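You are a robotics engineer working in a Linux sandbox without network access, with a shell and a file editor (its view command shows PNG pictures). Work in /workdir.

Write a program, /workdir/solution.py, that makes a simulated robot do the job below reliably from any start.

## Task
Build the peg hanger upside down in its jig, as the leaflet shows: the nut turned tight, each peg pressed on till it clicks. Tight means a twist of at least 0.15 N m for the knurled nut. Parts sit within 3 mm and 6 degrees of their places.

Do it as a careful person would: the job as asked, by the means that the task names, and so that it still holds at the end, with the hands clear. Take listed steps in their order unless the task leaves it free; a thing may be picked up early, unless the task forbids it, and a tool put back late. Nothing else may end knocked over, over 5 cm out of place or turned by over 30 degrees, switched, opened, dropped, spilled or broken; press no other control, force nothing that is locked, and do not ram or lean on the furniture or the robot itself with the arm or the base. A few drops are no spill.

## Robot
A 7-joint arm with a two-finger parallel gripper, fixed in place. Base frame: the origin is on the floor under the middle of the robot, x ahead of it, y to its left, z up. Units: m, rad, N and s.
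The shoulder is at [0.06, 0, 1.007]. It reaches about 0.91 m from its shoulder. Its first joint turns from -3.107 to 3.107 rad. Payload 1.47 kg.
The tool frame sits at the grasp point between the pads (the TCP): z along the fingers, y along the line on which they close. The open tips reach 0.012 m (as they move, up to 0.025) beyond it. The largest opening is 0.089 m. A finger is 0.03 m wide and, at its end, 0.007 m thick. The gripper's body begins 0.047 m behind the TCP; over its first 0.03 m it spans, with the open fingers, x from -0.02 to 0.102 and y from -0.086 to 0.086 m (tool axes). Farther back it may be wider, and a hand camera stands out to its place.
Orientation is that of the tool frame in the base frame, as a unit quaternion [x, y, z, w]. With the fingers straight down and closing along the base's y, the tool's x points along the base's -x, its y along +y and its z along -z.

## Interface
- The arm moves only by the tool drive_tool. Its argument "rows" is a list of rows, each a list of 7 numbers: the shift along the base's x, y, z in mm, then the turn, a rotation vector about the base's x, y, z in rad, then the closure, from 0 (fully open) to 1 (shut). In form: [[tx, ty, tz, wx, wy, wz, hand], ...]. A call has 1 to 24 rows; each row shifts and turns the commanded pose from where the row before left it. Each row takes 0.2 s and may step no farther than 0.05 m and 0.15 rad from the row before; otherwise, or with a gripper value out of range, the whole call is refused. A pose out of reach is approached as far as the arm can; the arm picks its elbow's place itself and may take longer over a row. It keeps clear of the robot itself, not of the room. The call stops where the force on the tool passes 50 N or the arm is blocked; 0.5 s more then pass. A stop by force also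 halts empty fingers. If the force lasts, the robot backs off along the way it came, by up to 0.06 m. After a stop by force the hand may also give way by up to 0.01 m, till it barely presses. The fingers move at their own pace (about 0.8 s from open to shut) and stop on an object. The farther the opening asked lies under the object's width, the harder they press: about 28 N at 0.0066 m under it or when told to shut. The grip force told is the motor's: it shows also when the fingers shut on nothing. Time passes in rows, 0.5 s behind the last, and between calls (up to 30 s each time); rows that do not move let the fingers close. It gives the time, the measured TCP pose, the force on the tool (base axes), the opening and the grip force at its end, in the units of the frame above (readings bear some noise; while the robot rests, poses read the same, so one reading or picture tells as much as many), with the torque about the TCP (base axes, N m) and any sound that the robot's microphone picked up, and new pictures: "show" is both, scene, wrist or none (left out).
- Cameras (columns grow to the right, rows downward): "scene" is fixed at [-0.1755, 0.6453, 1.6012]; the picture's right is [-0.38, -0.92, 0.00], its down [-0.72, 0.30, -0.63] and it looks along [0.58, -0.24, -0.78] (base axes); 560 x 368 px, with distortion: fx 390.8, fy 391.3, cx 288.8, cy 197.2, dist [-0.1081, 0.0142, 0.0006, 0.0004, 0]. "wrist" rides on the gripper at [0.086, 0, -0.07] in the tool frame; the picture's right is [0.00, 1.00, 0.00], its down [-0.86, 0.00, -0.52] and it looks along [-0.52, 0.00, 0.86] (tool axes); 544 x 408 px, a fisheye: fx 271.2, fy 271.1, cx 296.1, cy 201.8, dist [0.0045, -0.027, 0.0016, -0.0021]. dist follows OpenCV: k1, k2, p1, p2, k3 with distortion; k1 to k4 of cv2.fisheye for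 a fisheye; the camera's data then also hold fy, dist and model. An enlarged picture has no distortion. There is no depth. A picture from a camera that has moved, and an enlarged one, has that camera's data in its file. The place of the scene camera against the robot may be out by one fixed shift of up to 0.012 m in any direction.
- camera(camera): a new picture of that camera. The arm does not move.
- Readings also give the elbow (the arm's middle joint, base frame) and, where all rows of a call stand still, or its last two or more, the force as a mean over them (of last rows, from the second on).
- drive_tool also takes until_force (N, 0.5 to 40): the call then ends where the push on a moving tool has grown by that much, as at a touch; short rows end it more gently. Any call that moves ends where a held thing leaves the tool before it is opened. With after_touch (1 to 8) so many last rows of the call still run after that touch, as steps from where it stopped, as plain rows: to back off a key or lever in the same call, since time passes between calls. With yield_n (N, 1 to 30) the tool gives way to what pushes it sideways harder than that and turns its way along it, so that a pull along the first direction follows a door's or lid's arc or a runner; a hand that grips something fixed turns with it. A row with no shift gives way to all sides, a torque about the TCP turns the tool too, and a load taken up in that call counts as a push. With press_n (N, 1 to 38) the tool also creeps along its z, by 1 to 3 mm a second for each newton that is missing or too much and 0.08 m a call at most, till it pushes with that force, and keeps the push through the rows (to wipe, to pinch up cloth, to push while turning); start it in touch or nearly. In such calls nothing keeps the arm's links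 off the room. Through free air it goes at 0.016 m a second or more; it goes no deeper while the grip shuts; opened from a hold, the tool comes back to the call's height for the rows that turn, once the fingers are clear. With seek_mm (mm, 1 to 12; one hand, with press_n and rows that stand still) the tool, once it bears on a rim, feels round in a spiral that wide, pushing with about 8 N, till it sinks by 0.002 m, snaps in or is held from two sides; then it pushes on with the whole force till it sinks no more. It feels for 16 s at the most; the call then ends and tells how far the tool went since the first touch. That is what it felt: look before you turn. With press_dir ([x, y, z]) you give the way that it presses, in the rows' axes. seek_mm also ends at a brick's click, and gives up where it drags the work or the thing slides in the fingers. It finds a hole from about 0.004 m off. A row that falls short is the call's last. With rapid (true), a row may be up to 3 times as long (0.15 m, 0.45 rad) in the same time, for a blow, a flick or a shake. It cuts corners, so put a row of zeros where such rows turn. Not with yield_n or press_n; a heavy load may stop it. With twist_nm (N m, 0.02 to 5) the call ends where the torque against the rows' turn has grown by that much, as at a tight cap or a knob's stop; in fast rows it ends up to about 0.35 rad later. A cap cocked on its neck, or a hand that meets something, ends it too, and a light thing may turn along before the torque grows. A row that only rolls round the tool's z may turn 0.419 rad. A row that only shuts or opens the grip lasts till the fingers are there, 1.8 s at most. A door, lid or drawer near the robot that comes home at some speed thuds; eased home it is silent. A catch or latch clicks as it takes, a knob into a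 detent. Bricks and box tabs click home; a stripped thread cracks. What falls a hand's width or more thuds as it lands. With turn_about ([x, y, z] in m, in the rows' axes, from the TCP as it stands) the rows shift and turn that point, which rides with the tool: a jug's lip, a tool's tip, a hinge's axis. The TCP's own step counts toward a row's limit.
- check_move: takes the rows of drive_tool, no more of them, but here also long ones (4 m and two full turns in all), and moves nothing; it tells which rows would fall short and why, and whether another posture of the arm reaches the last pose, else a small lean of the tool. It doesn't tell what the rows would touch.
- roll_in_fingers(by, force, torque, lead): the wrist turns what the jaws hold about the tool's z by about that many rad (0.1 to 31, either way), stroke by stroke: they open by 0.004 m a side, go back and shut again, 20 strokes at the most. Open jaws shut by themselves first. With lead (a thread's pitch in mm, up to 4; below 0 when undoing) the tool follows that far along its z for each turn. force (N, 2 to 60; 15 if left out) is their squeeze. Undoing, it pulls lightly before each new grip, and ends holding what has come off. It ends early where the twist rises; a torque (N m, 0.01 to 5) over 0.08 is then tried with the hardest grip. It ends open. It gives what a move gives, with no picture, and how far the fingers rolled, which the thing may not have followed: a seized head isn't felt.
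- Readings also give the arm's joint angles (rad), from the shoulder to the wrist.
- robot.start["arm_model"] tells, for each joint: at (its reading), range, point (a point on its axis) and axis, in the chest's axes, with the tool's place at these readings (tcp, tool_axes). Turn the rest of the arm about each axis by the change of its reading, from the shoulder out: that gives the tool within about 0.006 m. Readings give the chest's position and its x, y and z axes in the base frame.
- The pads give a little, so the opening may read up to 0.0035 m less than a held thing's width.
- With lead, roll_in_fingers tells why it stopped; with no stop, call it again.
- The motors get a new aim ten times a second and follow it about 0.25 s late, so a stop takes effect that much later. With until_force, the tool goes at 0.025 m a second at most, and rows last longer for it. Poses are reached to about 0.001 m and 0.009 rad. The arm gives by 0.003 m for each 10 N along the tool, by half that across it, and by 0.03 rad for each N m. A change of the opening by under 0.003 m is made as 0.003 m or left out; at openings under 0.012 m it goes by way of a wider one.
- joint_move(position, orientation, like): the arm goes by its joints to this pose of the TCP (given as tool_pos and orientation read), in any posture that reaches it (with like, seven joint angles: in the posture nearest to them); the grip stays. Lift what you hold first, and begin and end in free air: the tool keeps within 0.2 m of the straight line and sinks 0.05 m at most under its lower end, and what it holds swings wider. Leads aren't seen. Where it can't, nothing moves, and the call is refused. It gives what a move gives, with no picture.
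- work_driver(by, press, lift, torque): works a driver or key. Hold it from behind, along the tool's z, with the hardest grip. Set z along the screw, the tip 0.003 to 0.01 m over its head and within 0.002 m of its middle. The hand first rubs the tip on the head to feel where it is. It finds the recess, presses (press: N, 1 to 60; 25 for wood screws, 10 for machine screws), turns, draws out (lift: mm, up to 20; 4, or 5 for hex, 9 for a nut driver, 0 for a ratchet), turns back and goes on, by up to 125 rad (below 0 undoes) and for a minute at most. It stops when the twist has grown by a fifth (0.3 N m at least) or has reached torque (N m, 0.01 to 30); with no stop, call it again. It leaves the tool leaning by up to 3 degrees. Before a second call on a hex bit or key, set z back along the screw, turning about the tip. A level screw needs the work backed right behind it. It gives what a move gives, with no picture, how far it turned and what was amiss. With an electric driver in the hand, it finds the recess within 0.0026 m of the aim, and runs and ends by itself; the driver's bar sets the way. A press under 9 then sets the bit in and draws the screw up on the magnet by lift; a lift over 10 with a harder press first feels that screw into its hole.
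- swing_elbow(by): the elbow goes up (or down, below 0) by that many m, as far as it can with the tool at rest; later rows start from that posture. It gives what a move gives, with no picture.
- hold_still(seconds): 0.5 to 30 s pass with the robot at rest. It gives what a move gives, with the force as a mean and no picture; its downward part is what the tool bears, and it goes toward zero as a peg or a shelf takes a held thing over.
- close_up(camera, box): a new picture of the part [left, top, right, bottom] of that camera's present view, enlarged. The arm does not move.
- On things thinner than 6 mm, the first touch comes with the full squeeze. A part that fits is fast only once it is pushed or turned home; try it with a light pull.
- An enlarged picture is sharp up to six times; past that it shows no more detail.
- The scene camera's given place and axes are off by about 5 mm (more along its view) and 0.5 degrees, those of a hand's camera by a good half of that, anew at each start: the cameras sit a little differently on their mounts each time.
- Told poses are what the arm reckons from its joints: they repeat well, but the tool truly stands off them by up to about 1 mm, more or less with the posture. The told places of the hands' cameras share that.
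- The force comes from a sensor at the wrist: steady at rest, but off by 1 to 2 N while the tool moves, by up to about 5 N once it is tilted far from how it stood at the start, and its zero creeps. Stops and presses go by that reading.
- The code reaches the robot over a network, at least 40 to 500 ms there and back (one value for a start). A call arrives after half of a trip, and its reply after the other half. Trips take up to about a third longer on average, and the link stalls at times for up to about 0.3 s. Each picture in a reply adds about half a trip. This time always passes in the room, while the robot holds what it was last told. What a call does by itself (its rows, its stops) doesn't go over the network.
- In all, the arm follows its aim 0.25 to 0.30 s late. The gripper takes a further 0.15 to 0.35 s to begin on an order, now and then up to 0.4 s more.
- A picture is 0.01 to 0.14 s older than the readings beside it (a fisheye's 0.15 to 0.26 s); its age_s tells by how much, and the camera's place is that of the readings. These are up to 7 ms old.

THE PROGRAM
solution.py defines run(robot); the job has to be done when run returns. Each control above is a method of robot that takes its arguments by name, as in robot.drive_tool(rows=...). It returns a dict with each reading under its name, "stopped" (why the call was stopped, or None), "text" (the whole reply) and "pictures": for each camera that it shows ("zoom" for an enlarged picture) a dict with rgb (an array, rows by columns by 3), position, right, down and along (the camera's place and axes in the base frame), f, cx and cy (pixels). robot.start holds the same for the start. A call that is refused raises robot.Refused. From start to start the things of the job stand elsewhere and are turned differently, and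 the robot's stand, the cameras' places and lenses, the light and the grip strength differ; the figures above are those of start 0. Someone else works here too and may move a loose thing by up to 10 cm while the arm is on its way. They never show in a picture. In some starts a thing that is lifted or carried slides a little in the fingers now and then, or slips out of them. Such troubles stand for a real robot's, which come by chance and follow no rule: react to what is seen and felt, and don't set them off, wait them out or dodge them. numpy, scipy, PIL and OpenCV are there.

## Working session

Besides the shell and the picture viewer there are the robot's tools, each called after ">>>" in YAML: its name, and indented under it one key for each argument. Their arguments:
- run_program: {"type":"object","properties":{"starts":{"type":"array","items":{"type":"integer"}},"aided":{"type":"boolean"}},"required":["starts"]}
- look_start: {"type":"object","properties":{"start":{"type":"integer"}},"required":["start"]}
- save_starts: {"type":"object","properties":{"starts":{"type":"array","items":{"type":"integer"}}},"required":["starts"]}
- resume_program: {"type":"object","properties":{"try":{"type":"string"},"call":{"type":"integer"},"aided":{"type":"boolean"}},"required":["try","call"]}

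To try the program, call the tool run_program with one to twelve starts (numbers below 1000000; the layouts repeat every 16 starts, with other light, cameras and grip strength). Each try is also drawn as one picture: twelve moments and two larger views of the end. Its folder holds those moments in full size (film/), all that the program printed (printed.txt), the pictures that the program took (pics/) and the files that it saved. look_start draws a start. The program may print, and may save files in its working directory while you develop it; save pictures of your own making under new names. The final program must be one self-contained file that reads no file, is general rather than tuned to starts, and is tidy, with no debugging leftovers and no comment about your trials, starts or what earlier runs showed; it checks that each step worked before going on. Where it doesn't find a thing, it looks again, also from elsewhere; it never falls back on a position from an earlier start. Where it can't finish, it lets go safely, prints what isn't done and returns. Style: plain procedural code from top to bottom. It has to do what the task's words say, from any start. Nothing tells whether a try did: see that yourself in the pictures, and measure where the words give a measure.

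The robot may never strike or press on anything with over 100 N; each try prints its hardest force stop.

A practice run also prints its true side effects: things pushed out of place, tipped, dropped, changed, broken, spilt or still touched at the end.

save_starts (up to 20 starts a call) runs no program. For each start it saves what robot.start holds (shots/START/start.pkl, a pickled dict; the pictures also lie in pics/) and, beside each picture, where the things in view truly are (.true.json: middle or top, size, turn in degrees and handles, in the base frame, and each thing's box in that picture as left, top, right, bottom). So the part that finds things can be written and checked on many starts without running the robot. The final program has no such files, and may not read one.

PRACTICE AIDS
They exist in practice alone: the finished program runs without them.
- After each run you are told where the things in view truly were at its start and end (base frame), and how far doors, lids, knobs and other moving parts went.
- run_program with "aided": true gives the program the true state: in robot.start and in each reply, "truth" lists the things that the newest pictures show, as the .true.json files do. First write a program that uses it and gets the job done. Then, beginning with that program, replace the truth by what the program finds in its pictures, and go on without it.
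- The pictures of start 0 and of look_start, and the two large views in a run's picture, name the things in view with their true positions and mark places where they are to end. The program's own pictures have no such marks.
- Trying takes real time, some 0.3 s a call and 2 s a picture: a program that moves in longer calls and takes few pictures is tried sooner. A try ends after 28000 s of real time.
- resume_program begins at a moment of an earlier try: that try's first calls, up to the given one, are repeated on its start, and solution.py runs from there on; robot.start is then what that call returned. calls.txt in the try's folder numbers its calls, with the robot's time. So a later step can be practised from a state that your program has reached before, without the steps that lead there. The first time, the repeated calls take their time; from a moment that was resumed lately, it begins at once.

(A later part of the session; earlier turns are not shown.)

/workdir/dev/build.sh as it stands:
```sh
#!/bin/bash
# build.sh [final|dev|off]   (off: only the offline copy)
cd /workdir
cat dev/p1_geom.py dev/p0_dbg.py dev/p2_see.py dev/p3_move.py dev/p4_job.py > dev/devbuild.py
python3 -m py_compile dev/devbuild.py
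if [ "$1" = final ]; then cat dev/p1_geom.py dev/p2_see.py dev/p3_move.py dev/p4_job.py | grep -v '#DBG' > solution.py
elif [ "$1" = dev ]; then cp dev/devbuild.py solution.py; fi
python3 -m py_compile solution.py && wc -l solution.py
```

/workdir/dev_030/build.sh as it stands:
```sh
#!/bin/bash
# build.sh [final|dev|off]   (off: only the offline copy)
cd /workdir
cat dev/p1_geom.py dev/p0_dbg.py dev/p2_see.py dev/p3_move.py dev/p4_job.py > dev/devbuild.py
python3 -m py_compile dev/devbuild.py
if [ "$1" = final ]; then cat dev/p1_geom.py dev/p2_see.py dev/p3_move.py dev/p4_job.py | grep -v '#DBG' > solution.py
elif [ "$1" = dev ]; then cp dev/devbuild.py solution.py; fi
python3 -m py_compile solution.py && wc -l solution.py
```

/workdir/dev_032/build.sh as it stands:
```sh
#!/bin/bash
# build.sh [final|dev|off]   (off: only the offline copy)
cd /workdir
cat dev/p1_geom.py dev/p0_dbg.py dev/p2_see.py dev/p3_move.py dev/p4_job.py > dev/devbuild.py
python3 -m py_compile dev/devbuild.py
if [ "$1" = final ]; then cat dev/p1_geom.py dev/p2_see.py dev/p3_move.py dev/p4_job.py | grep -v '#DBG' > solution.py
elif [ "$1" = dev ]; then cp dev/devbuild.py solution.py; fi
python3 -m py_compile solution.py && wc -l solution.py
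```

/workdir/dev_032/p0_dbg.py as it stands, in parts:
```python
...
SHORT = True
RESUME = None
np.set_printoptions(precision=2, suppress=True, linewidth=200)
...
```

```bash
cd /workdir; sed -i "s/^RESUME = None/RESUME = {148.5: ('032_start26', 15, 'last', '', 2), 234: ('032_start24', 20, 'last', '', 2)}/" dev/p0_dbg.py; dev/build.sh dev; awk '$2>228 && $2<240' runs/032_start24/calls.txt
```

```text
1676 solution.py
78 228.3 s drive_tool
79 231.1 s drive_tool
80 232.5 s drive_tool
81 234.1 s drive_tool
82 234.3 s close_up
```

>>> resume_program:
  try: "032_start26"
  call: 59

```text
start 26: the program ran to its end; ended at 222 s after 28 calls; force stops 0; side effects: none; picture: runs/033_start26/film.png
truly, at the start (base frame, m): slotted hub middle [0.607, 0.329, 0.777], turned -45.0 degrees; curved hanger arm middle [0.285, 0.69, 0.772], turned -58.0 degrees; curved hanger arm middle [0.261, 0.665, 0.772], turned -58.0 degrees; curved hanger arm middle [0.236, 0.64, 0.772], turned -58.0 degrees; curved hanger arm middle [0.211, 0.615, 0.772], turned -58.0 degrees; curved hanger arm middle [0.186, 0.591, 0.772], turned -58.0 degrees; curved hanger arm middle [0.162, 0.566, 0.772], turned -58.0 degrees; curved hanger arm middle [0.137, 0.541, 0.772], turned -58.0 degrees; curved hanger arm middle [0.112, 0.516, 0.772], turned -58.0 degrees; clamp disc middle [0.677, 0.26, 0.769], turned -45.0 degrees; clothes peg middle [0.479, 0.245, 0.796], turned -45.0 degrees; clothes peg middle [0.514, 0.21, 0.796], turned -45.0 degrees; clothes peg middle [0.549, 0.175, 0.796], turned -45.0 degrees; clothes peg middle [0.585, 0.139, 0.796], turned -45.0 degrees; clothes peg middle [0.429, 0.196, 0.796], turned -45.0 degrees; clothes peg middle [0.465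, 0.161, 0.796], turned -45.0 degrees
truly, at the end (base frame, m): slotted hub middle [0.378, 0.414, 0.836], turned -135.0 degrees; curved hanger arm middle [0.285, 0.689, 0.772], turned -58.0 degrees; curved hanger arm middle [0.26, 0.664, 0.772], turned -58.0 degrees; curved hanger arm middle [0.236, 0.639, 0.772], turned -58.0 degrees; curved hanger arm middle [0.211, 0.615, 0.772], turned -58.0 degrees; curved hanger arm middle [0.186, 0.59, 0.772], turned -58.0 degrees; curved hanger arm middle [0.161, 0.565, 0.772], turned -58.0 degrees; curved hanger arm middle [0.137, 0.54, 0.772], turned -58.0 degrees; curved hanger arm middle [0.336, 0.353, 0.835], turned -134.0 degrees; clamp disc middle [0.676, 0.259, 0.769], turned -45.0 degrees; clothes peg middle [0.478, 0.245, 0.796], turned -45.0 degrees; clothes peg middle [0.514, 0.209, 0.796], turned -45.0 degrees; clothes peg middle [0.549, 0.174, 0.796], turned -45.0 degrees; clothes peg middle [0.584, 0.139, 0.796], turned -45.0 degrees; clothes peg middle [0.429, 0.195, 0.796], turned -45.0 degrees; clothes peg middle [0.464, 0.16, 0.796], turned -45.0 degrees
The hanger is built.
```

```bash
cd /workdir; grep -v cand runs/033_start26/log.txt | cut -c1-200 | tail -22; sed -i "s/^RESUME = .*/RESUME = None/; s/^SHORT = .*/SHORT = False/" dev/p0_dbg.py; dev/build.sh final; grep -n -i "dbg\|SHORT\|RESUME" solution.py; awk 'length>120' solution.py | wc -l; python3 -m pyflakes solution.py 2>&1 | head; python3 - <<'EOF'
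import ast,re
src=open('/workdir/solution.py').read()
t=ast.parse(src)
names=[n.name for n in t.body if isinstance(n,(ast.FunctionDef,ast.ClassDef))]+[x.id for n in t.body if isinstance(n,ast.Assign) for x in n.targets if isinstance(x,ast.Name)]
print('unused', [n for n in names if len(re.findall(r'\b'+n+r'\b',src))<2])
# unused locals / undefined globals
import builtins
glob=set(names)|{'re','product','SimpleNamespace','cv2','np','inv','norm','least_squares','Rotation'}|set(dir(builtins))
for f in t.body:
    if isinstance(f,ast.FunctionDef):
        st={n.id for n in ast.walk(f) if isinstance(n,ast.Name) and isinstance(n.ctx,ast.Store)}|{a.arg for n in ast.walk(f) if isinstance(n,ast.arguments) for a in n.args+([n.vararg] if n.vararg else [])+([n.kwarg] if n.kwarg else [])}|{n.name for n in ast.walk(f) if isinstance(n,(ast.FunctionDef,ast.ExceptHandler)) and n is not f and n.name}
        ld={n.id for n in ast.walk(f) if isinstance(n,ast.Name) and isinstance(n.ctx,ast.Load)}
        if st-ld-{'_'}: print(f.name,'unused locals',st-ld-{'_'})
        if ld-st-glob: print(f.name,'undefined',ld-st-glob)
attrs=set(re.findall(r'\bS\.(\w+)',src)); print({a:len(re.findall(r'\bS\.'+a+r'\b',src)) for a in sorted(attrs)})
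EOF
```

```text
[ 148.5|v0] == last 0
[ 151.9|v1] survey [('arm', 233.0, 636.0, -43), ('arm', 184.0, 586.0, -43), ('arm', 159.0, 561.0, -43), ('arm', 208.0, 611.0, -43), ('arm', 257.0, 661.0, -43), ('arm', 282.0, 686.0, -43)]
[ 151.9|v1]       spots [(-222.0, -122.0, 551), (-165.0, 67.0, 1209)]
[ 166.3|v4]    STRAY arm [308.0, 577.0, 786.0] 0.94 (array([-144.48,   58.38,   14.2 ]), array([0.01, 0.01, 1.  ]))
[ 166.3|v4] == arm 1 0
[ 179.2|v5]    close look arm 0.92 0.8 [ 0.69 -1.26 -0.06 -0.   -0.    0.39]
[ 179.2|v5]    grip arm room 4.29 lean 0.01 True 9.0 [38.  -8.5  2.5]
[ 185.0|v5]    gripped 9.2 27.8 [ 0.3 -0.1  0.4]
[ 185.0|v5]    slide out [-0.2   0.11 25.03] [-60.26  66.85   0.  ]
[ 194.9|v6]    hold 0.9 [ 0.86  0.48  1.24 -0.32  0.84 -1.02] slid 0.89 [ 1.39  0.54  0.02 -0.28  0.56 -1.2 ] opening 9.2
[ 194.9|v6]    hub 0.86 [ 0.7  -0.03  0.84  0.02  0.02  0.06]
[ 196.4|v6]    line_up miss [-0.03 -0.08  0.  ]
[ 198.3|v6]    set_down gap 8.74 lateral [ 0.03 -0.22] force [ 0.1  0.3 -0.2] stopped in row 7: the force on the tool changed by as much as was asked; the commanded pose now lies on the row's line, as
[ 215.9|v6]    SEEK 2, -0.0003, 1.0]]
[ 217.1|v6]    after seek gap -0.4 lateral [-0.59  0.19] force [-1.5 -2.8  2.5] stopped in row 3: the force on the tool changed by as much as was asked; the commanded pose now lies on the row's line, 
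[ 220.1|v7]    placed arm 0.91 [ 0.32 -0.61  1.02 -0.15 -0.14  0.67]
1530 solution.py
792:        raise Setback(f'the arm did not get there ({stopped or "it fell short"})')
1102:        short = norm((S.tool - hand)[:3, 3])
1104:        if short > 7:
1514:    S.stuck = 0                                             # moves that fell short in this step
0
python3.13: No module named pyflakes
unused ['run']
move undefined {'step'}
{'aim': 32, 'arms': 6, 'bad_grips': 4, 'board': 19, 'built': 13, 'cast': 3, 'clicked': 5, 'closure': 7, 'disc': 2, 'doubt': 11, 'dowels': 3, 'force': 3, 'grip': 10, 'held': 32, 'hook': 27, 'hub': 8, 'kind': 22, 'kit': 40, 'lens': 2, 'loose': 12, 'misses': 13, 'mount': 4, 'opening': 5, 'robot': 12, 'roll': 4, 'skyline': 5, 'stuck': 5, 'swivel': 2, 'tool': 34, 'tries': 11}
```

```bash
cd /workdir; cp solution.py cand_034.py; rm -rf dev_034; cp -r dev dev_034; md5sum solution.py
```

```text
93fb899748ce7cb3e0f91091fc152820  solution.py
```

>>> run_program:
  starts: [88,89,90,91,92,93]

```text
start 88: the program ran to its end; ended at 740 s after 350 calls; force stops 0; side effects: none; picture: runs/034_start88/film.png
truly, at the start (base frame, m): slotted hub middle [0.562, -0.197, 0.777], turned -90.0 degrees; curved hanger arm middle [0.589, 0.286, 0.772], turned -103.0 degrees; curved hanger arm middle [0.554, 0.286, 0.772], turned -103.0 degrees; curved hanger arm middle [0.519, 0.286, 0.772], turned -103.0 degrees; curved hanger arm middle [0.484, 0.286, 0.772], turned -103.0 degrees; curved hanger arm middle [0.449, 0.286, 0.772], turned -103.0 degrees; curved hanger arm middle [0.414, 0.286, 0.772], turned -103.0 degrees; curved hanger arm middle [0.379, 0.286, 0.772], turned -103.0 degrees; curved hanger arm middle [0.344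, 0.286, 0.772], turned -103.0 degrees; clamp disc middle [0.562, -0.295, 0.769], turned -90.0 degrees; clothes peg middle [0.412, -0.165, 0.796], turned -90.0 degrees; clothes peg middle [0.412, -0.215, 0.796], turned -90.0 degrees; clothes peg middle [0.412, -0.265, 0.796], turned -90.0 degrees; clothes peg middle [0.412, -0.315, 0.796], turned -90.0 degrees; clothes peg middle [0.342, -0.165, 0.796], turned -90.0 degrees; clothes peg middle [0.342, -0.215, 0.796], turned -90.0 degrees
truly, at the end (base frame, m): slotted hub middle [0.46, 0.026, 0.836], turned -90.0 degrees; curved hanger arm middle [0.399, 0.07, 0.835], turned 134.0 degrees; curved hanger arm middle [0.448, 0.099, 0.835], turned 89.0 degrees; curved hanger arm middle [0.502, 0.087, 0.835], turned 46.0 degrees; curved hanger arm middle [0.533, 0.039, 0.835], turned 1.0 degrees; curved hanger arm middle [0.52, -0.019, 0.835], turned -47.0 degrees; curved hanger arm middle [0.472, -0.048, 0.835], turned -90.0 degrees; curved hanger arm middle [0.416, -0.036, 0.835], turned -135.0 degrees; curved hanger arm middle [0.386, 0.014, 0.835], turned 180.0 degrees; clamp disc middle [0.46, 0.026, 0.846], turned -45.0 degrees; clothes peg middle [0.484, -0.096, 0.873], turned -90.0 degrees; clothes peg middle [0.435, 0.148, 0.873], turned -91.0 degrees; clothes peg middle [0.356, 0.096, 0.873], turned -47.0 degrees; clothes peg middle [0.337, 0.001, 0.873], turned -1.0 degrees; clothes peg middle [0.581, 0.052, 0.873], turned 1.0 degrees; clothes peg middle [0.562, -0.045, 0.873], turned -47.0 degrees
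The hanger is built.

start 89: the program ran to its end; ended at 884 s after 363 calls; force stops 0; side effects: none; picture: runs/034_start89/film.png
truly, at the start (base frame, m): slotted hub middle [0.607, 0.258, 0.777], turned -45.0 degrees; curved hanger arm middle [0.285, 0.619, 0.772], turned -58.0 degrees; curved hanger arm middle [0.261, 0.594, 0.772], turned -58.0 degrees; curved hanger arm middle [0.236, 0.569, 0.772], turned -58.0 degrees; curved hanger arm middle [0.211, 0.545, 0.772], turned -58.0 degrees; curved hanger arm middle [0.186, 0.52, 0.772], turned -58.0 degrees; curved hanger arm middle [0.162, 0.495, 0.772], turned -58.0 degrees; curved hanger arm middle [0.137, 0.47, 0.772], turned -58.0 degrees; curved hanger arm middle [0.112, 0.446, 0.772], turned -58.0 degrees; clamp disc middle [0.677, 0.189, 0.769], turned -45.0 degrees; clothes peg middle [0.479, 0.175, 0.796], turned -45.0 degrees; clothes peg middle [0.514, 0.139, 0.796], turned -45.0 degrees; clothes peg middle [0.549, 0.104, 0.796], turned -45.0 degrees; clothes peg middle [0.585, 0.069, 0.796], turned -45.0 degrees; clothes peg middle [0.429, 0.125, 0.796], turned -45.0 degrees; clothes peg middle [0.465, 0.09, 0.796], turned -45.0 degrees
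truly, at the end (base frame, m): slotted hub middle [0.378, 0.343, 0.836], turned -47.0 degrees; curved hanger arm middle [0.304, 0.334, 0.835], turned 176.0 degrees; curved hanger arm middle [0.319, 0.389, 0.835], turned 131.0 degrees; curved hanger arm middle [0.368, 0.417, 0.835], turned 89.0 degrees; curved hanger arm middle [0.423, 0.402, 0.835], turned 44.0 degrees; curved hanger arm middle [0.452, 0.353, 0.835], turned -1.0 degrees; curved hanger arm middle [0.438, 0.298, 0.835], turned -46.0 degrees; curved hanger arm middle [0.387, 0.268, 0.835], turned -93.0 degrees; curved hanger arm middle [0.332, 0.284, 0.835], turned -138.0 degrees; clamp disc middle [0.378, 0.343, 0.846], turned 7.0 degrees; clothes peg middle [0.255, 0.324, 0.873], turned -4.0 degrees; clothes peg middle [0.356, 0.465, 0.873], turned 88.0 degrees; clothes peg middle [0.278, 0.416, 0.873], turned -49.0 degrees; clothes peg middle [0.398, 0.219, 0.873], turned 88.0 degrees; clothes peg middle [0.448, 0.445, 0.873], turned 44.0 degrees; clothes peg middle [0.501, 0.365, 0.873], turned -1.0 degrees
peg 6: the peg slipped out of the fingers
The hanger is built.

start 90: the program ran to its end; ended at 798 s after 357 calls; force stops 1, the hardest at 50 N; side effects: none; picture: runs/034_start90/film.png
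truly, at the start (base frame, m): slotted hub middle [0.607, 0.329, 0.777], turned -45.0 degrees; curved hanger arm middle [0.285, 0.69, 0.772], turned -58.0 degrees; curved hanger arm middle [0.261, 0.665, 0.772], turned -58.0 degrees; curved hanger arm middle [0.236, 0.64, 0.772], turned -58.0 degrees; curved hanger arm middle [0.211, 0.615, 0.772], turned -58.0 degrees; curved hanger arm middle [0.186, 0.591, 0.772], turned -58.0 degrees; curved hanger arm middle [0.162, 0.566, 0.772], turned -58.0 degrees; curved hanger arm middle [0.137, 0.541, 0.772], turned -58.0 degrees; curved hanger arm middle [0.112, 0.516, 0.772], turned -58.0 degrees; clamp disc middle [0.677, 0.26, 0.769], turned -45.0 degrees; clothes peg middle [0.479, 0.245, 0.796], turned -45.0 degrees; clothes peg middle [0.514, 0.21, 0.796], turned -45.0 degrees; clothes peg middle [0.549, 0.175, 0.796], turned -45.0 degrees; clothes peg middle [0.585, 0.139, 0.796], turned -45.0 degrees; clothes peg middle [0.429, 0.196, 0.796], turned -45.0 degrees; clothes peg middle [0.465, 0.161, 0.796], turned -45.0 degrees
truly, at the end (base frame, m): slotted hub middle [0.378, 0.413, 0.836], turned -47.0 degrees; curved hanger arm middle [0.304, 0.404, 0.835], turned 177.0 degrees; curved hanger arm middle [0.319, 0.459, 0.835], turned 133.0 degrees; curved hanger arm middle [0.368, 0.487, 0.835], turned 88.0 degrees; curved hanger arm middle [0.423, 0.473, 0.835], turned 44.0 degrees; curved hanger arm middle [0.452, 0.423, 0.835], turned -2.0 degrees; curved hanger arm middle [0.438, 0.368, 0.835], turned -47.0 degrees; curved hanger arm middle [0.387, 0.339, 0.835], turned -94.0 degrees; curved hanger arm middle [0.333, 0.354, 0.835], turned -137.0 degrees; clamp disc middle [0.379, 0.413, 0.846],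 turned 1.0 degrees; clothes peg middle [0.277, 0.485, 0.873], turned -46.0 degrees; clothes peg middle [0.397, 0.291, 0.873], turned -94.0 degrees; clothes peg middle [0.255, 0.394, 0.873], turned -4.0 degrees; clothes peg middle [0.306, 0.312, 0.873], turned 43.0 degrees; clothes peg middle [0.449, 0.516, 0.873], turned 44.0 degrees; clothes peg middle [0.501, 0.435, 0.873], turned -1.0 degrees
The hanger is built.

start 91: the program ran to its end; ended at 715 s after 347 calls; force stops 0; side effects: none; picture: runs/034_start91/film.png
truly, at the start (base frame, m): slotted hub middle [0.572, 0.293, 0.777], turned -45.0 degrees; curved hanger arm middle [0.25, 0.654, 0.772], turned -58.0 degrees; curved hanger arm middle [0.225, 0.629, 0.772], turned -58.0 degrees; curved hanger arm middle [0.201, 0.605, 0.772], turned -58.0 degrees; curved hanger arm middle [0.176, 0.58, 0.772], turned -58.0 degrees; curved hanger arm middle [0.151, 0.555, 0.772], turned -58.0 degrees; curved hanger arm middle [0.126, 0.53, 0.772], turned -58.0 degrees; curved hanger arm middle [0.102, 0.506, 0.772], turned -58.0 degrees; curved hanger arm middle [0.077, 0.481, 0.772], turned -58.0 degrees; clamp disc middle [0.641, 0.224, 0.769], turned -45.0 degrees; clothes peg middle [0.443, 0.21, 0.796], turned -45.0 degrees; clothes peg middle [0.479, 0.175, 0.796], turned -45.0 degrees; clothes peg middle [0.514, 0.139, 0.796], turned -45.0 degrees; clothes peg middle [0.549, 0.104, 0.796], turned -45.0 degrees; clothes peg middle [0.394, 0.161, 0.796], turned -45.0 degrees; clothes peg middle [0.429, 0.125, 0.796], turned -45.0 degrees
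truly, at the end (base frame, m): slotted hub middle [0.343, 0.378, 0.836], turned -43.0 degrees; curved hanger arm middle [0.27, 0.363, 0.835], turned -178.0 degrees; curved hanger arm middle [0.281, 0.419, 0.835], turned 137.0 degrees; curved hanger arm middle [0.328, 0.451, 0.835], turned 92.0 degrees; curved hanger arm middle [0.384, 0.44, 0.835], turned 48.0 degrees; curved hanger arm middle [0.416, 0.392, 0.835], turned 2.0 degrees; curved hanger arm middle [0.405, 0.337, 0.835], turned -42.0 degrees; curved hanger arm middle [0.357, 0.304, 0.835], turned -88.0 degrees; curved hanger arm middle [0.301, 0.316, 0.835], turned -134.0 degrees; clamp disc middle [0.343, 0.378, 0.846], turned 3.0 degrees; clothes peg middle [0.45, 0.313, 0.873], turned -42.0 degrees; clothes peg middle [0.372, 0.256, 0.873], turned -87.0 degrees; clothes peg middle [0.223, 0.349, 0.873], turned 2.0 degrees; clothes peg middle [0.277, 0.272, 0.873], turned 46.0 degrees; clothes peg middle [0.407, 0.484, 0.873], turned 48.0 degrees; clothes peg middle [0.464, 0.407, 0.873], turned 3.0 degrees
The hanger is built.

start 92: the program ran to its end; ended at 764 s after 349 calls; force stops 0; side effects: none; picture: runs/034_start92/film.png
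truly, at the start (base frame, m): slotted hub middle [0.643, 0.223, 0.777], turned -45.0 degrees; curved hanger arm middle [0.321, 0.583, 0.772], turned -58.0 degrees; curved hanger arm middle [0.296, 0.559, 0.772], turned -58.0 degrees; curved hanger arm middle [0.271, 0.534, 0.772], turned -58.0 degrees; curved hanger arm middle [0.247, 0.509, 0.772], turned -58.0 degrees; curved hanger arm middle [0.222, 0.484, 0.772], turned -58.0 degrees; curved hanger arm middle [0.197, 0.46, 0.772], turned -58.0 degrees; curved hanger arm middle [0.172, 0.435, 0.772], turned -58.0 degrees; curved hanger arm middle [0.148, 0.41, 0.772], turned -58.0 degrees; clamp disc middle [0.712, 0.153, 0.769], turned -45.0 degrees; clothes peg middle [0.514, 0.139, 0.796], turned -45.0 degrees; clothes peg middle [0.549, 0.104, 0.796], turned -45.0 degrees; clothes peg middle [0.585, 0.069, 0.796], turned -45.0 degrees; clothes peg middle [0.62, 0.033, 0.796], turned -45.0 degrees; clothes peg middle [0.465, 0.09, 0.796], turned -45.0 degrees; clothes peg middle [0.5, 0.054, 0.796], turned -45.0 degrees
truly, at the end (base frame, m): slotted hub middle [0.413, 0.307, 0.836], turned -45.0 degrees; curved hanger arm middle [0.34, 0.295, 0.835], turned 179.0 degrees; curved hanger arm middle [0.352, 0.35, 0.835], turned 135.0 degrees; curved hanger arm middle [0.4, 0.381, 0.835], turned 91.0 degrees; curved hanger arm middle [0.456, 0.369, 0.835], turned 46.0 degrees; curved hanger arm middle [0.487, 0.32, 0.835], turned 1.0 degrees; curved hanger arm middle [0.475, 0.265, 0.835], turned -44.0 degrees; curved hanger arm middle [0.427, 0.234, 0.835], turned -89.0 degrees; curved hanger arm middle [0.371, 0.246, 0.835], turned -134.0 degrees; clamp disc middle [0.413, 0.307, 0.846], turned 1.0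 degrees; clothes peg middle [0.387, 0.429, 0.873], turned 90.0 degrees; clothes peg middle [0.309, 0.376, 0.873], turned -46.0 degrees; clothes peg middle [0.291, 0.283, 0.874], turned -1.0 degrees; clothes peg middle [0.347, 0.202, 0.873], turned -134.0 degrees; clothes peg middle [0.479, 0.412, 0.873], turned 46.0 degrees; clothes peg middle [0.535, 0.334, 0.873], turned 1.0 degrees
The hanger is built.

start 93: the program ran to its end; ended at 808 s after 354 calls; force stops 0; side effects: none; picture: runs/034_start93/film.png
truly, at the start (base frame, m): slotted hub middle [0.643, 0.364, 0.777], turned -45.0 degrees; curved hanger arm middle [0.321, 0.725, 0.772], turned -58.0 degrees; curved hanger arm middle [0.296, 0.7, 0.772], turned -58.0 degrees; curved hanger arm middle [0.271, 0.675, 0.772], turned -58.0 degrees; curved hanger arm middle [0.247, 0.651, 0.772], turned -58.0 degrees; curved hanger arm middle [0.222, 0.626, 0.772], turned -58.0 degrees; curved hanger arm middle [0.197, 0.601, 0.772], turned -58.0 degrees; curved hanger arm middle [0.172, 0.576, 0.772], turned -58.0 degrees; curved hanger arm middle [0.148, 0.552, 0.772], turned -58.0 degrees; clamp disc middle [0.712, 0.295, 0.769], turned -45.0 degrees; clothes peg middle [0.514, 0.281, 0.796], turned -45.0 degrees; clothes peg middle [0.549, 0.245, 0.796], turned -45.0 degrees; clothes peg middle [0.585, 0.21, 0.796], turned -45.0 degrees; clothes peg middle [0.62, 0.175, 0.796], turned -45.0 degrees; clothes peg middle [0.465, 0.231, 0.796], turned -45.0 degrees; clothes peg middle [0.5, 0.196, 0.796], turned -45.0 degrees
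truly, at the end (base frame, m): slotted hub middle [0.413, 0.448, 0.836], turned -46.0 degrees; curved hanger arm middle [0.339, 0.439, 0.835], turned 177.0 degrees; curved hanger arm middle [0.353, 0.492, 0.835], turned 135.0 degrees; curved hanger arm middle [0.401, 0.522, 0.835], turned 90.0 degrees; curved hanger arm middle [0.456, 0.509, 0.835], turned 46.0 degrees; curved hanger arm middle [0.487, 0.46, 0.835], turned 0.0 degrees; curved hanger arm middle [0.473, 0.403, 0.835], turned -46.0 degrees; curved hanger arm middle [0.423, 0.374, 0.835], turned -92.0 degrees; curved hanger arm middle [0.367, 0.389, 0.835], turned -138.0 degrees; clamp disc middle [0.412, 0.449, 0.846], turned -21.0 degrees; clothes peg middle [0.31, 0.518, 0.873], turned -46.0 degrees; clothes peg middle [0.434, 0.325, 0.873], turned -92.0 degrees; clothes peg middle [0.29, 0.428, 0.873], turned -3.0 degrees; clothes peg middle [0.34, 0.347, 0.873], turned 42.0 degrees; clothes peg middle [0.481, 0.552, 0.873], turned 45.0 degrees; clothes peg middle [0.535, 0.473, 0.873], turned 1.0 degrees
The hanger is built.
```

```bash
cd /workdir; md5sum solution.py cand_034.py; ls runs | tail -8; for s in 88 89 90 91 92 93; do echo "== $s"; cat runs/034_start$s/printed.txt | tail -5; ls runs/034_start$s/film | tail -2; done; ls runs/034_start90; grep -n -i "force\|stop" runs/034_start90/calls.txt | head
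```

```text
93fb899748ce7cb3e0f91091fc152820  solution.py
93fb899748ce7cb3e0f91091fc152820  cand_034.py
032_start28
033_start26
034_start88
034_start89
034_start90
034_start91
034_start92
034_start93
== 88
The hanger is built.
10_611s.png
11_740s.png
== 89
peg 6: the peg slipped out of the fingers
The hanger is built.
10_719s.png
11_884s.png
== 90
The hanger is built.
10_675s.png
11_798s.png
== 91
The hanger is built.
10_599s.png
11_715s.png
== 92
The hanger is built.
10_630s.png
11_764s.png
== 93
The hanger is built.
10_691s.png
11_808s.png
calls.txt
film
film.png
pics
printed.txt
solution.py
```

```bash
cd /workdir; python3 - <<'EOF'
from PIL import Image, ImageDraw
import glob
ims=[]
for s in (88,89,90,91,92,93):
    im=Image.open(sorted(glob.glob(f'runs/034_start{s}/film/*.png'))[-1]).convert('RGB')
    print(im.size)
    im=im.resize((640,int(640*im.height/im.width)))
    ImageDraw.Draw(im).text((6,6),str(s),fill=(255,255,0)); ims.append(im)
w,h=ims[0].size
M=Image.new('RGB',(3*w,2*h))
for i,im in enumerate(ims): M.paste(im,(i%3*w,i//3*h))
M.save('pics/end_034.png')
EOF
```

```text
(640, 400)
(640, 400)
(640, 400)
(640, 400)
(640, 400)
(640, 400)
```

View /workdir/pics/end_034.png

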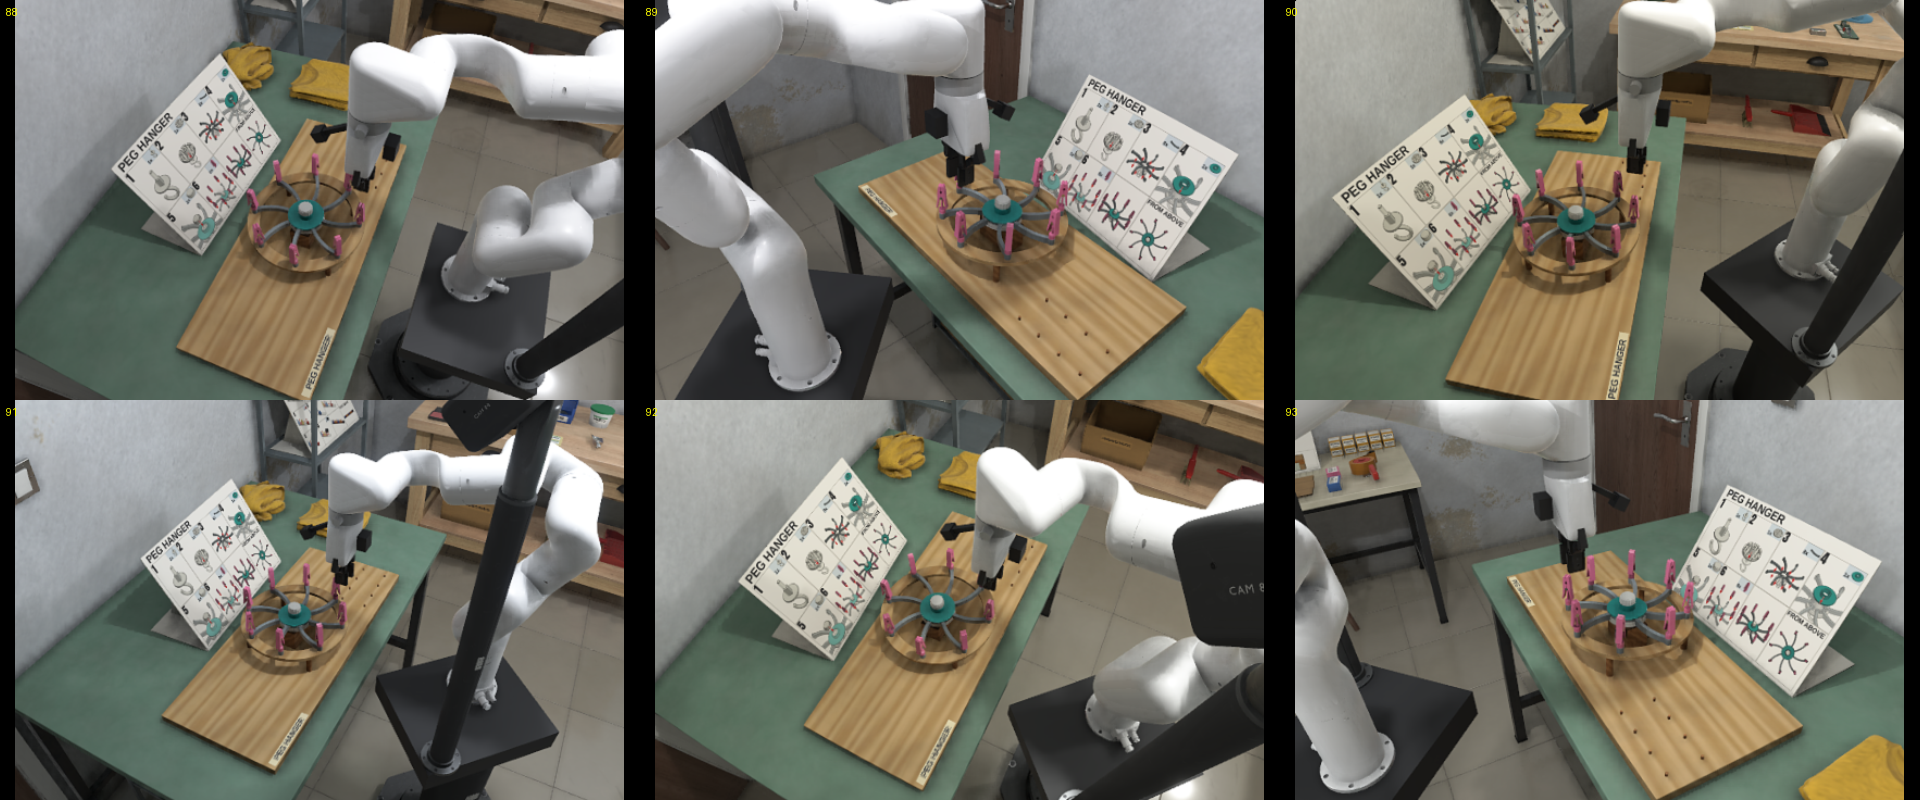

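>>> run_program:
  starts: [94,95,96,97]

```text
start 94: the program ran to its end; ended at 811 s after 347 calls; force stops 1, the hardest at 50 N; side effects: none; picture: runs/035_start94/film.png
truly, at the start (base frame, m): slotted hub middle [0.562, -0.297, 0.777], turned -90.0 degrees; curved hanger arm middle [0.589, 0.186, 0.772], turned -103.0 degrees; curved hanger arm middle [0.554, 0.186, 0.772], turned -103.0 degrees; curved hanger arm middle [0.519, 0.186, 0.772], turned -103.0 degrees; curved hanger arm middle [0.484, 0.186, 0.772], turned -103.0 degrees; curved hanger arm middle [0.449, 0.186, 0.772], turned -103.0 degrees; curved hanger arm middle [0.414, 0.186, 0.772], turned -103.0 degrees; curved hanger arm middle [0.379, 0.186, 0.772], turned -103.0 degrees; curved hanger arm middle [0.344, 0.186, 0.772], turned -103.0 degrees; clamp disc middle [0.562, -0.395, 0.769], turned -90.0 degrees; clothes peg middle [0.412, -0.265, 0.796], turned -90.0 degrees; clothes peg middle [0.412, -0.315, 0.796], turned -90.0 degrees; clothes peg middle [0.412, -0.365, 0.796], turned -90.0 degrees; clothes peg middle [0.412, -0.415, 0.796], turned -90.0 degrees; clothes peg middle [0.342, -0.265, 0.796], turned -90.0 degrees; clothes peg middle [0.342, -0.315, 0.796], turned -90.0 degrees
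truly, at the end (base frame, m): slotted hub middle [0.46, -0.074, 0.836], turned -91.0 degrees; curved hanger arm middle [0.4, -0.03, 0.835], turned 133.0 degrees; curved hanger arm middle [0.449, 0.0, 0.835], turned 88.0 degrees; curved hanger arm middle [0.504, -0.014, 0.835], turned 44.0 degrees; curved hanger arm middle [0.534, -0.064, 0.835], turned -1.0 degrees; curved hanger arm middle [0.52, -0.119, 0.835], turned -46.0 degrees; curved hanger arm middle [0.471, -0.148, 0.835], turned -91.0 degrees; curved hanger arm middle [0.416, -0.135, 0.835], turned -135.0 degrees; curved hanger arm middle [0.386, -0.086, 0.835], turned 180.0 degrees; clamp disc middle [0.46, -0.075, 0.846], turned -47.0 degrees; clothes peg middle [0.53, 0.028, 0.873], turned 43.0 degrees; clothes peg middle [0.438, 0.048, 0.873], turned -91.0 degrees; clothes peg middle [0.357, -0.004, 0.873], turned -46.0 degrees; clothes peg middle [0.338, -0.099, 0.873], turned -1.0 degrees; clothes peg middle [0.582, -0.052, 0.873], turned 0.0 degrees; clothes peg middle [0.562, -0.145, 0.873], turned -46.0 degrees
The hanger is built.

start 95: the program ran to its end; ended at 840 s after 352 calls; force stops 0; side effects: none; picture: runs/035_start95/film.png
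truly, at the start (base frame, m): slotted hub middle [0.607, 0.258, 0.777], turned -45.0 degrees; curved hanger arm middle [0.285, 0.619, 0.772], turned -58.0 degrees; curved hanger arm middle [0.261, 0.594, 0.772], turned -58.0 degrees; curved hanger arm middle [0.236, 0.569, 0.772], turned -58.0 degrees; curved hanger arm middle [0.211, 0.545, 0.772], turned -58.0 degrees; curved hanger arm middle [0.186, 0.52, 0.772], turned -58.0 degrees; curved hanger arm middle [0.162, 0.495, 0.772], turned -58.0 degrees; curved hanger arm middle [0.137, 0.47, 0.772], turned -58.0 degrees; curved hanger arm middle [0.112, 0.446, 0.772], turned -58.0 degrees; clamp disc middle [0.677, 0.189, 0.769], turned -45.0 degrees; clothes peg middle [0.479, 0.175, 0.796], turned -45.0 degrees; clothes peg middle [0.514, 0.139, 0.796], turned -45.0 degrees; clothes peg middle [0.549, 0.104, 0.796], turned -45.0 degrees; clothes peg middle [0.585, 0.069, 0.796], turned -45.0 degrees; clothes peg middle [0.429, 0.125, 0.796], turned -45.0 degrees; clothes peg middle [0.465, 0.09, 0.796], turned -45.0 degrees
truly, at the end (base frame, m): slotted hub middle [0.378, 0.343, 0.836], turned -48.0 degrees; curved hanger arm middle [0.303, 0.336, 0.835], turned 175.0 degrees; curved hanger arm middle [0.32, 0.391, 0.835], turned 130.0 degrees; curved hanger arm middle [0.369, 0.417, 0.835], turned 87.0 degrees; curved hanger arm middle [0.424, 0.401, 0.835], turned 42.0 degrees; curved hanger arm middle [0.452, 0.351, 0.835], turned -3.0 degrees; curved hanger arm middle [0.435, 0.296, 0.835], turned -49.0 degrees; curved hanger arm middle [0.385, 0.268, 0.835], turned -94.0 degrees; curved hanger arm middle [0.33, 0.285, 0.835], turned -140.0 degrees; clamp disc middle [0.377, 0.343, 0.846], turned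 -1.0 degrees; clothes peg middle [0.477, 0.268, 0.873], turned -49.0 degrees; clothes peg middle [0.279, 0.42, 0.873], turned -50.0 degrees; clothes peg middle [0.254, 0.327, 0.873], turned -6.0 degrees; clothes peg middle [0.302, 0.244, 0.873], turned -139.0 degrees; clothes peg middle [0.451, 0.443, 0.873], turned 42.0 degrees; clothes peg middle [0.501, 0.362, 0.873], turned -3.0 degrees
The hanger is built.

start 96: the program ran to its end; ended at 883 s after 363 calls; force stops 0; side effects: none; picture: runs/035_start96/film.png
truly, at the start (base frame, m): slotted hub middle [0.643, 0.364, 0.777], turned -45.0 degrees; curved hanger arm middle [0.321, 0.725, 0.772], turned -58.0 degrees; curved hanger arm middle [0.296, 0.7, 0.772], turned -58.0 degrees; curved hanger arm middle [0.271, 0.675, 0.772], turned -58.0 degrees; curved hanger arm middle [0.247, 0.651, 0.772], turned -58.0 degrees; curved hanger arm middle [0.222, 0.626, 0.772], turned -58.0 degrees; curved hanger arm middle [0.197, 0.601, 0.772], turned -58.0 degrees; curved hanger arm middle [0.172, 0.576, 0.772], turned -58.0 degrees; curved hanger arm middle [0.148, 0.552, 0.772], turned -58.0 degrees; clamp disc middle [0.712, 0.295, 0.769], turned -45.0 degrees; clothes peg middle [0.514, 0.281, 0.796], turned -45.0 degrees; clothes peg middle [0.549, 0.245, 0.796], turned -45.0 degrees; clothes peg middle [0.585, 0.21, 0.796], turned -45.0 degrees; clothes peg middle [0.62, 0.175, 0.796], turned -45.0 degrees; clothes peg middle [0.465, 0.231, 0.796], turned -45.0 degrees; clothes peg middle [0.5, 0.196, 0.796], turned -45.0 degrees
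truly, at the end (base frame, m): slotted hub middle [0.413, 0.449, 0.836], turned -46.0 degrees; curved hanger arm middle [0.34, 0.438, 0.835], turned 179.0 degrees; curved hanger arm middle [0.354, 0.494, 0.835], turned 133.0 degrees; curved hanger arm middle [0.403, 0.523, 0.835], turned 89.0 degrees; curved hanger arm middle [0.457, 0.509, 0.835], turned 45.0 degrees; curved hanger arm middle [0.488, 0.459, 0.835], turned -1.0 degrees; curved hanger arm middle [0.474, 0.405, 0.835], turned -45.0 degrees; curved hanger arm middle [0.425, 0.375, 0.835], turned -90.0 degrees; curved hanger arm middle [0.37, 0.388, 0.835], turned -135.0 degrees; clamp disc middle [0.413, 0.448, 0.846], turned -21.0 degrees; clothes peg middle [0.311, 0.521, 0.873], turned -47.0 degrees; clothes peg middle [0.438, 0.326, 0.873], turned -90.0 degrees; clothes peg middle [0.291, 0.425, 0.873], turned -1.0 degrees; clothes peg middle [0.345, 0.345, 0.873], turned 44.0 degrees; clothes peg middle [0.483, 0.552, 0.873], turned 44.0 degrees; clothes peg middle [0.536, 0.471, 0.873], turned -1.0 degrees
arm 8: the arm did not go down
The hanger is built.

start 97: the program ran to its end; ended at 853 s after 389 calls; force stops 0; side effects: none; picture: runs/035_start97/film.png
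truly, at the start (base frame, m): slotted hub middle [0.713, 0.223, 0.777], turned -45.0 degrees; curved hanger arm middle [0.392, 0.583, 0.772], turned -58.0 degrees; curved hanger arm middle [0.367, 0.559, 0.772], turned -58.0 degrees; curved hanger arm middle [0.342, 0.534, 0.772], turned -58.0 degrees; curved hanger arm middle [0.317, 0.509, 0.772], turned -58.0 degrees; curved hanger arm middle [0.293, 0.484, 0.772], turned -58.0 degrees; curved hanger arm middle [0.268, 0.46, 0.772], turned -58.0 degrees; curved hanger arm middle [0.243, 0.435, 0.772], turned -58.0 degrees; curved hanger arm middle [0.218, 0.41, 0.772], turned -58.0 degrees; clamp disc middle [0.783, 0.153, 0.769], turned -45.0 degrees; clothes peg middle [0.585, 0.139, 0.796], turned -45.0 degrees; clothes peg middle [0.62, 0.104, 0.796], turned -45.0 degrees; clothes peg middle [0.655, 0.069, 0.796], turned -45.0 degrees; clothes peg middle [0.691, 0.033, 0.796], turned -45.0 degrees; clothes peg middle [0.535, 0.09, 0.796], turned -45.0 degrees; clothes peg middle [0.571, 0.054, 0.796], turned -45.0 degrees
truly, at the end (base frame, m): slotted hub middle [0.484, 0.308, 0.836], turned -44.0 degrees; curved hanger arm middle [0.41, 0.295, 0.835], turned 180.0 degrees; curved hanger arm middle [0.422, 0.351, 0.835], turned 135.0 degrees; curved hanger arm middle [0.471, 0.381, 0.835], turned 91.0 degrees; curved hanger arm middle [0.526, 0.369, 0.835], turned 46.0 degrees; curved hanger arm middle [0.557, 0.321, 0.835], turned 1.0 degrees; curved hanger arm middle [0.545, 0.265, 0.835], turned -45.0 degrees; curved hanger arm middle [0.497, 0.234, 0.835], turned -89.0 degrees; curved hanger arm middle [0.441, 0.246, 0.835], turned -134.0 degrees; clamp disc middle [0.484, 0.308, 0.846], turned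 -23.0 degrees; clothes peg middle [0.457, 0.429, 0.873], turned 91.0 degrees; clothes peg middle [0.379, 0.376, 0.873], turned -45.0 degrees; clothes peg middle [0.361, 0.282, 0.873], turned -1.0 degrees; clothes peg middle [0.417, 0.202, 0.873], turned 46.0 degrees; clothes peg middle [0.55, 0.413, 0.873], turned 46.0 degrees; clothes peg middle [0.605, 0.335, 0.873], turned 1.0 degrees
The hanger is built.
```

```bash
cd /workdir; md5sum solution.py runs/034_start88/solution.py runs/035_start97/solution.py; python3 - <<'EOF'
from PIL import Image, ImageDraw
import glob, numpy as np
runs=[f'034_start{s}' for s in range(88,94)]+[f'035_start{s}' for s in range(94,98)]
M=Image.new('RGB',(4*450,3*400))
for i,r in enumerate(runs):
    im=Image.open(sorted(glob.glob(f'runs/{r}/film/*.png'))[-1]).convert('RGB')
    c=im.crop((210,120,435,320)).resize((450,400),Image.LANCZOS)
    ImageDraw.Draw(c).text((6,6),r,fill=(255,255,0)); M.paste(c,(i%4*450,i//4*400))
M.save('pics/end_all.png')
print(Image.open('runs/035_start97/film.png').size)
EOF
for r in 034_start90 035_start94; do echo == $r; cat runs/$r/printed.txt; tail -3 runs/$r/calls.txt; done; for r in runs/034_* runs/035_*; do echo $r $(grep -c roll_in runs/$(basename $r)/calls.txt); done; grep -n "#" solution.py | grep -v "# ----" | cut -c1-150
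```

```text
93fb899748ce7cb3e0f91091fc152820  solution.py
93fb899748ce7cb3e0f91091fc152820  runs/034_start88/solution.py
93fb899748ce7cb3e0f91091fc152820  runs/035_start97/solution.py
(1280, 1000)
== 034_start90
The hanger is built.
355 795.2 s drive_tool
356 796.9 s drive_tool
357 798.4 s drive_tool
== 035_start94
The hanger is built.
345 807.7 s drive_tool
346 809.5 s drive_tool
347 811.0 s drive_tool
runs/034_start88 3
runs/034_start89 3
runs/034_start90 3
runs/034_start91 3
runs/034_start92 3
runs/034_start93 3
runs/035_start94 3
runs/035_start95 3
runs/035_start96 3
runs/035_start97 3
16:# The robot.
19:TIP = 25.0                      # nearly shut fingers end this far beyond the TCP
20:WRIST = 247.0                   # the wrist's bend lies this far behind the TCP
22:STEEPEST = 1.0                  # the most that the hand may lean for a grip
23:BEND = 0.28                     # how far the arm bends outward for each mm that it gives under a press
24:REST = (0, 0, 0, 0, 0, 0)       # a row that stands still
25:OPPONENTS = np.float32([[1 / 3, 1, 1], [1 / 3, 0, -2], [1 / 3, -1, 1]])     # from red, green and blue
27:# The kit. A part's origin lies under it; the hook's is on its flange and an arm's under its eye.
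30:LEAFLET_FOOT = 180.0            # beyond the board's middle
32:FLANGE_HEIGHT = 58.0            # over the board
33:STEM_TOP = 45.0                 # over the flange
39:ARM_SWEEP = np.radians(15.0)    # from a slot's direction to the line from eye to stud
41:NUT_SEAT = 35.0                 # over the flange
42:NUT_TORQUE = 0.25               # N m
43:WOOD = (0.55, -0.15)            # its redness and pinkness in white light
45:S = SimpleNamespace()           # what is known of the robot and the work
282:    else:                                                   # on a hub, no finger may come down between pin and boss
668:    across = np.linalg.svd(sights[:, None])[2][:, 1:].reshape(-1, 3)            # two normals to each line of sight
944:        S.board = S.board @ level((0, 0, 0), np.pi)         # y points to the leaflet
1053:    x, y, z = (along(bearing(apply(hand, (0, 0, -WRIST)))) - (0, 0, 1)) @ hand[:3, :3] / np.sqrt(2)    # the forearm
1081:        if not option.usual:                                # held high, it touches down before the fingers do
1113:    squared = pose(pinch[:3, 3] * (1, 0, 1), (np.arctan2(pinch[1, 2], pinch[2, 2]), 0, 0))      # by the pads
1213:    beyond = [apply(S.board, np.c_[frame, np.full(len(frame), z)]) for z in (0, 40, 80)]    # things may stand there
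1259:        if kind == 'peg' and tilt_of(resting_pose()) > 1 and S.held[2, 2] < 0.15:       # not leaning to its foot
1425:        if tight:                                           # it binds before it is down
1489:        if len(S.built) > count:                            # the part was in place by then
1508:    S.loose, S.built = [], []                               # each part as its kind and its pose
1509:    S.misses = []                                           # places where taking a part went wrong
1510:    S.bad_grips = []                                        # where the wrist camera was in grips that failed
1512:    S.held = None                                           # the held part's pose in the tool's frame
1513:    S.doubt = None                                          # a place where things may not be as listed
1514:    S.stuck = 0                                             # moves that fell short in this step
1522:    steps += [(f'peg {slot + 1}', fit_peg, slot) for slot in (4, 3, 5, 2, 6, 1, 7, 0)]        # the farthest first
```

View /workdir/pics/end_all.png

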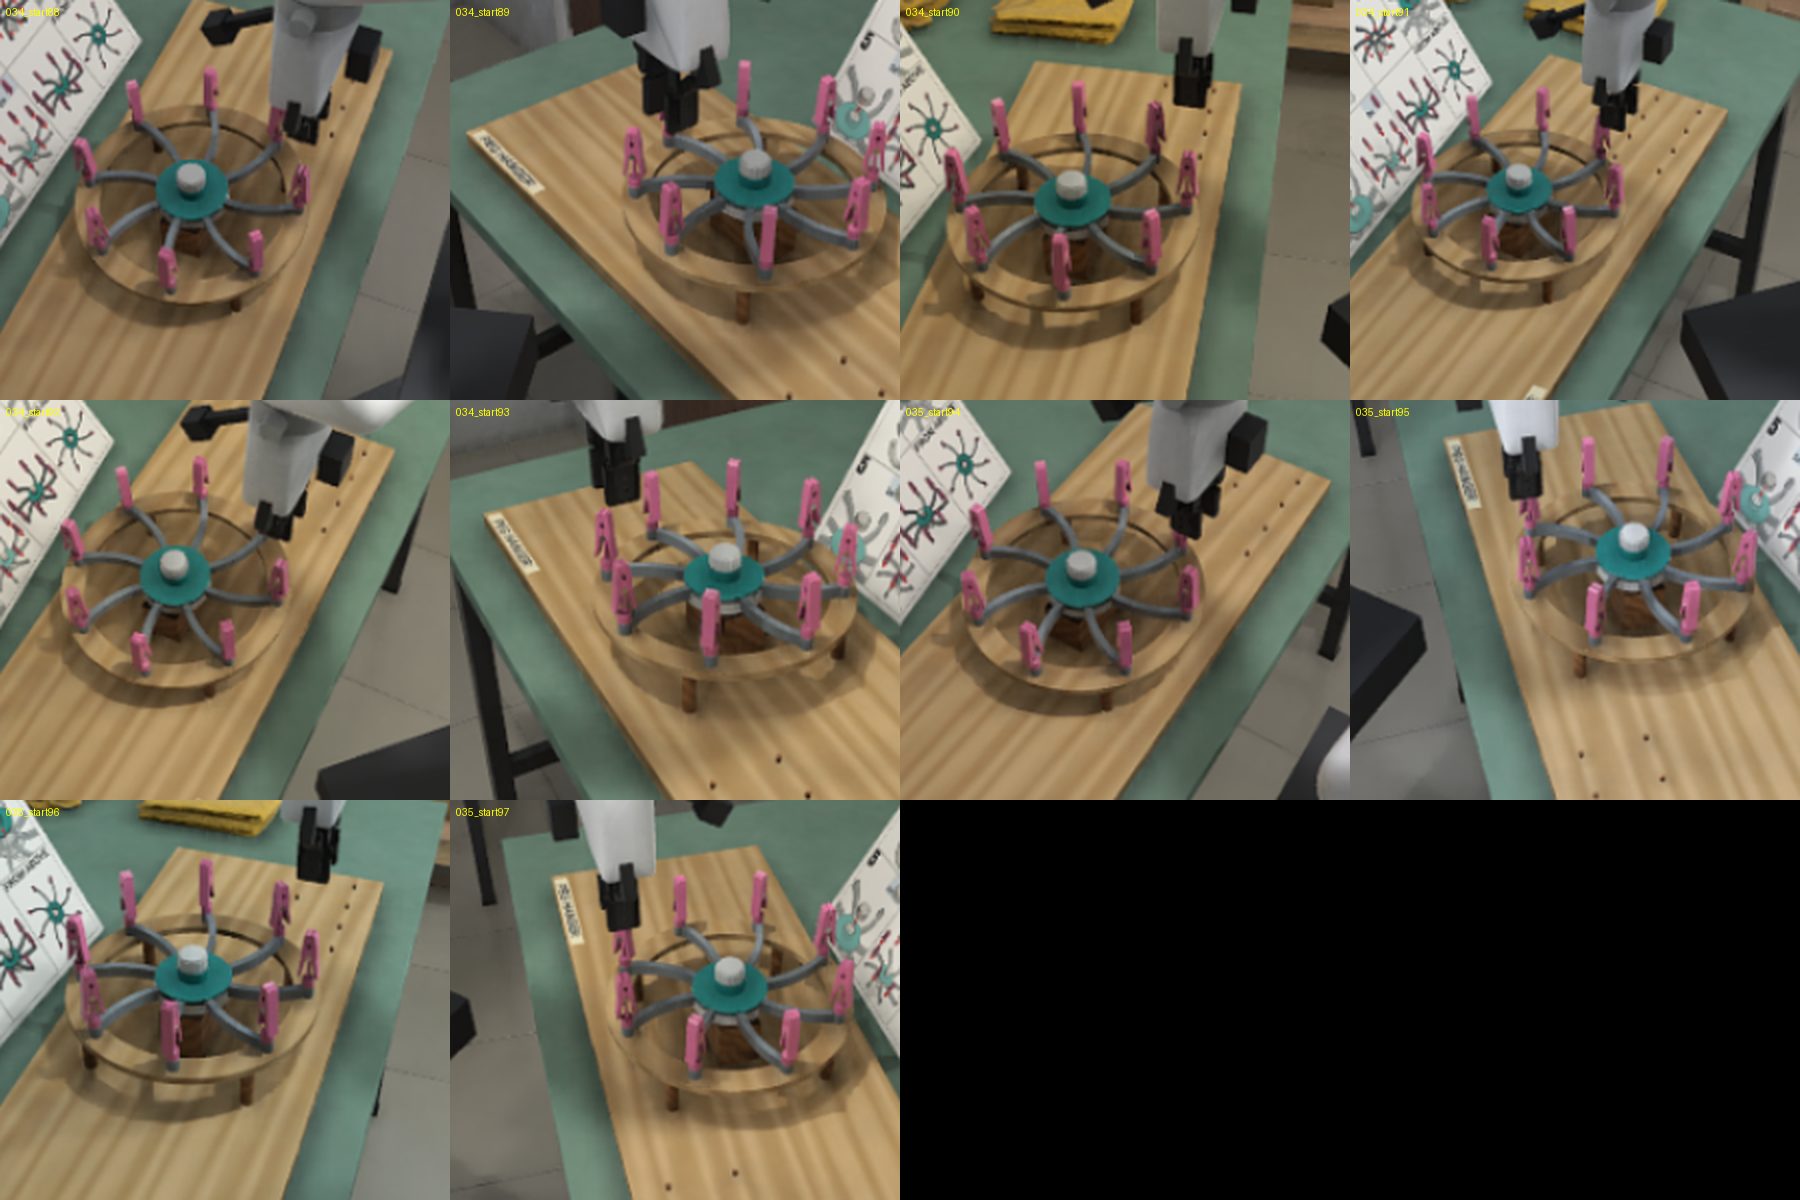

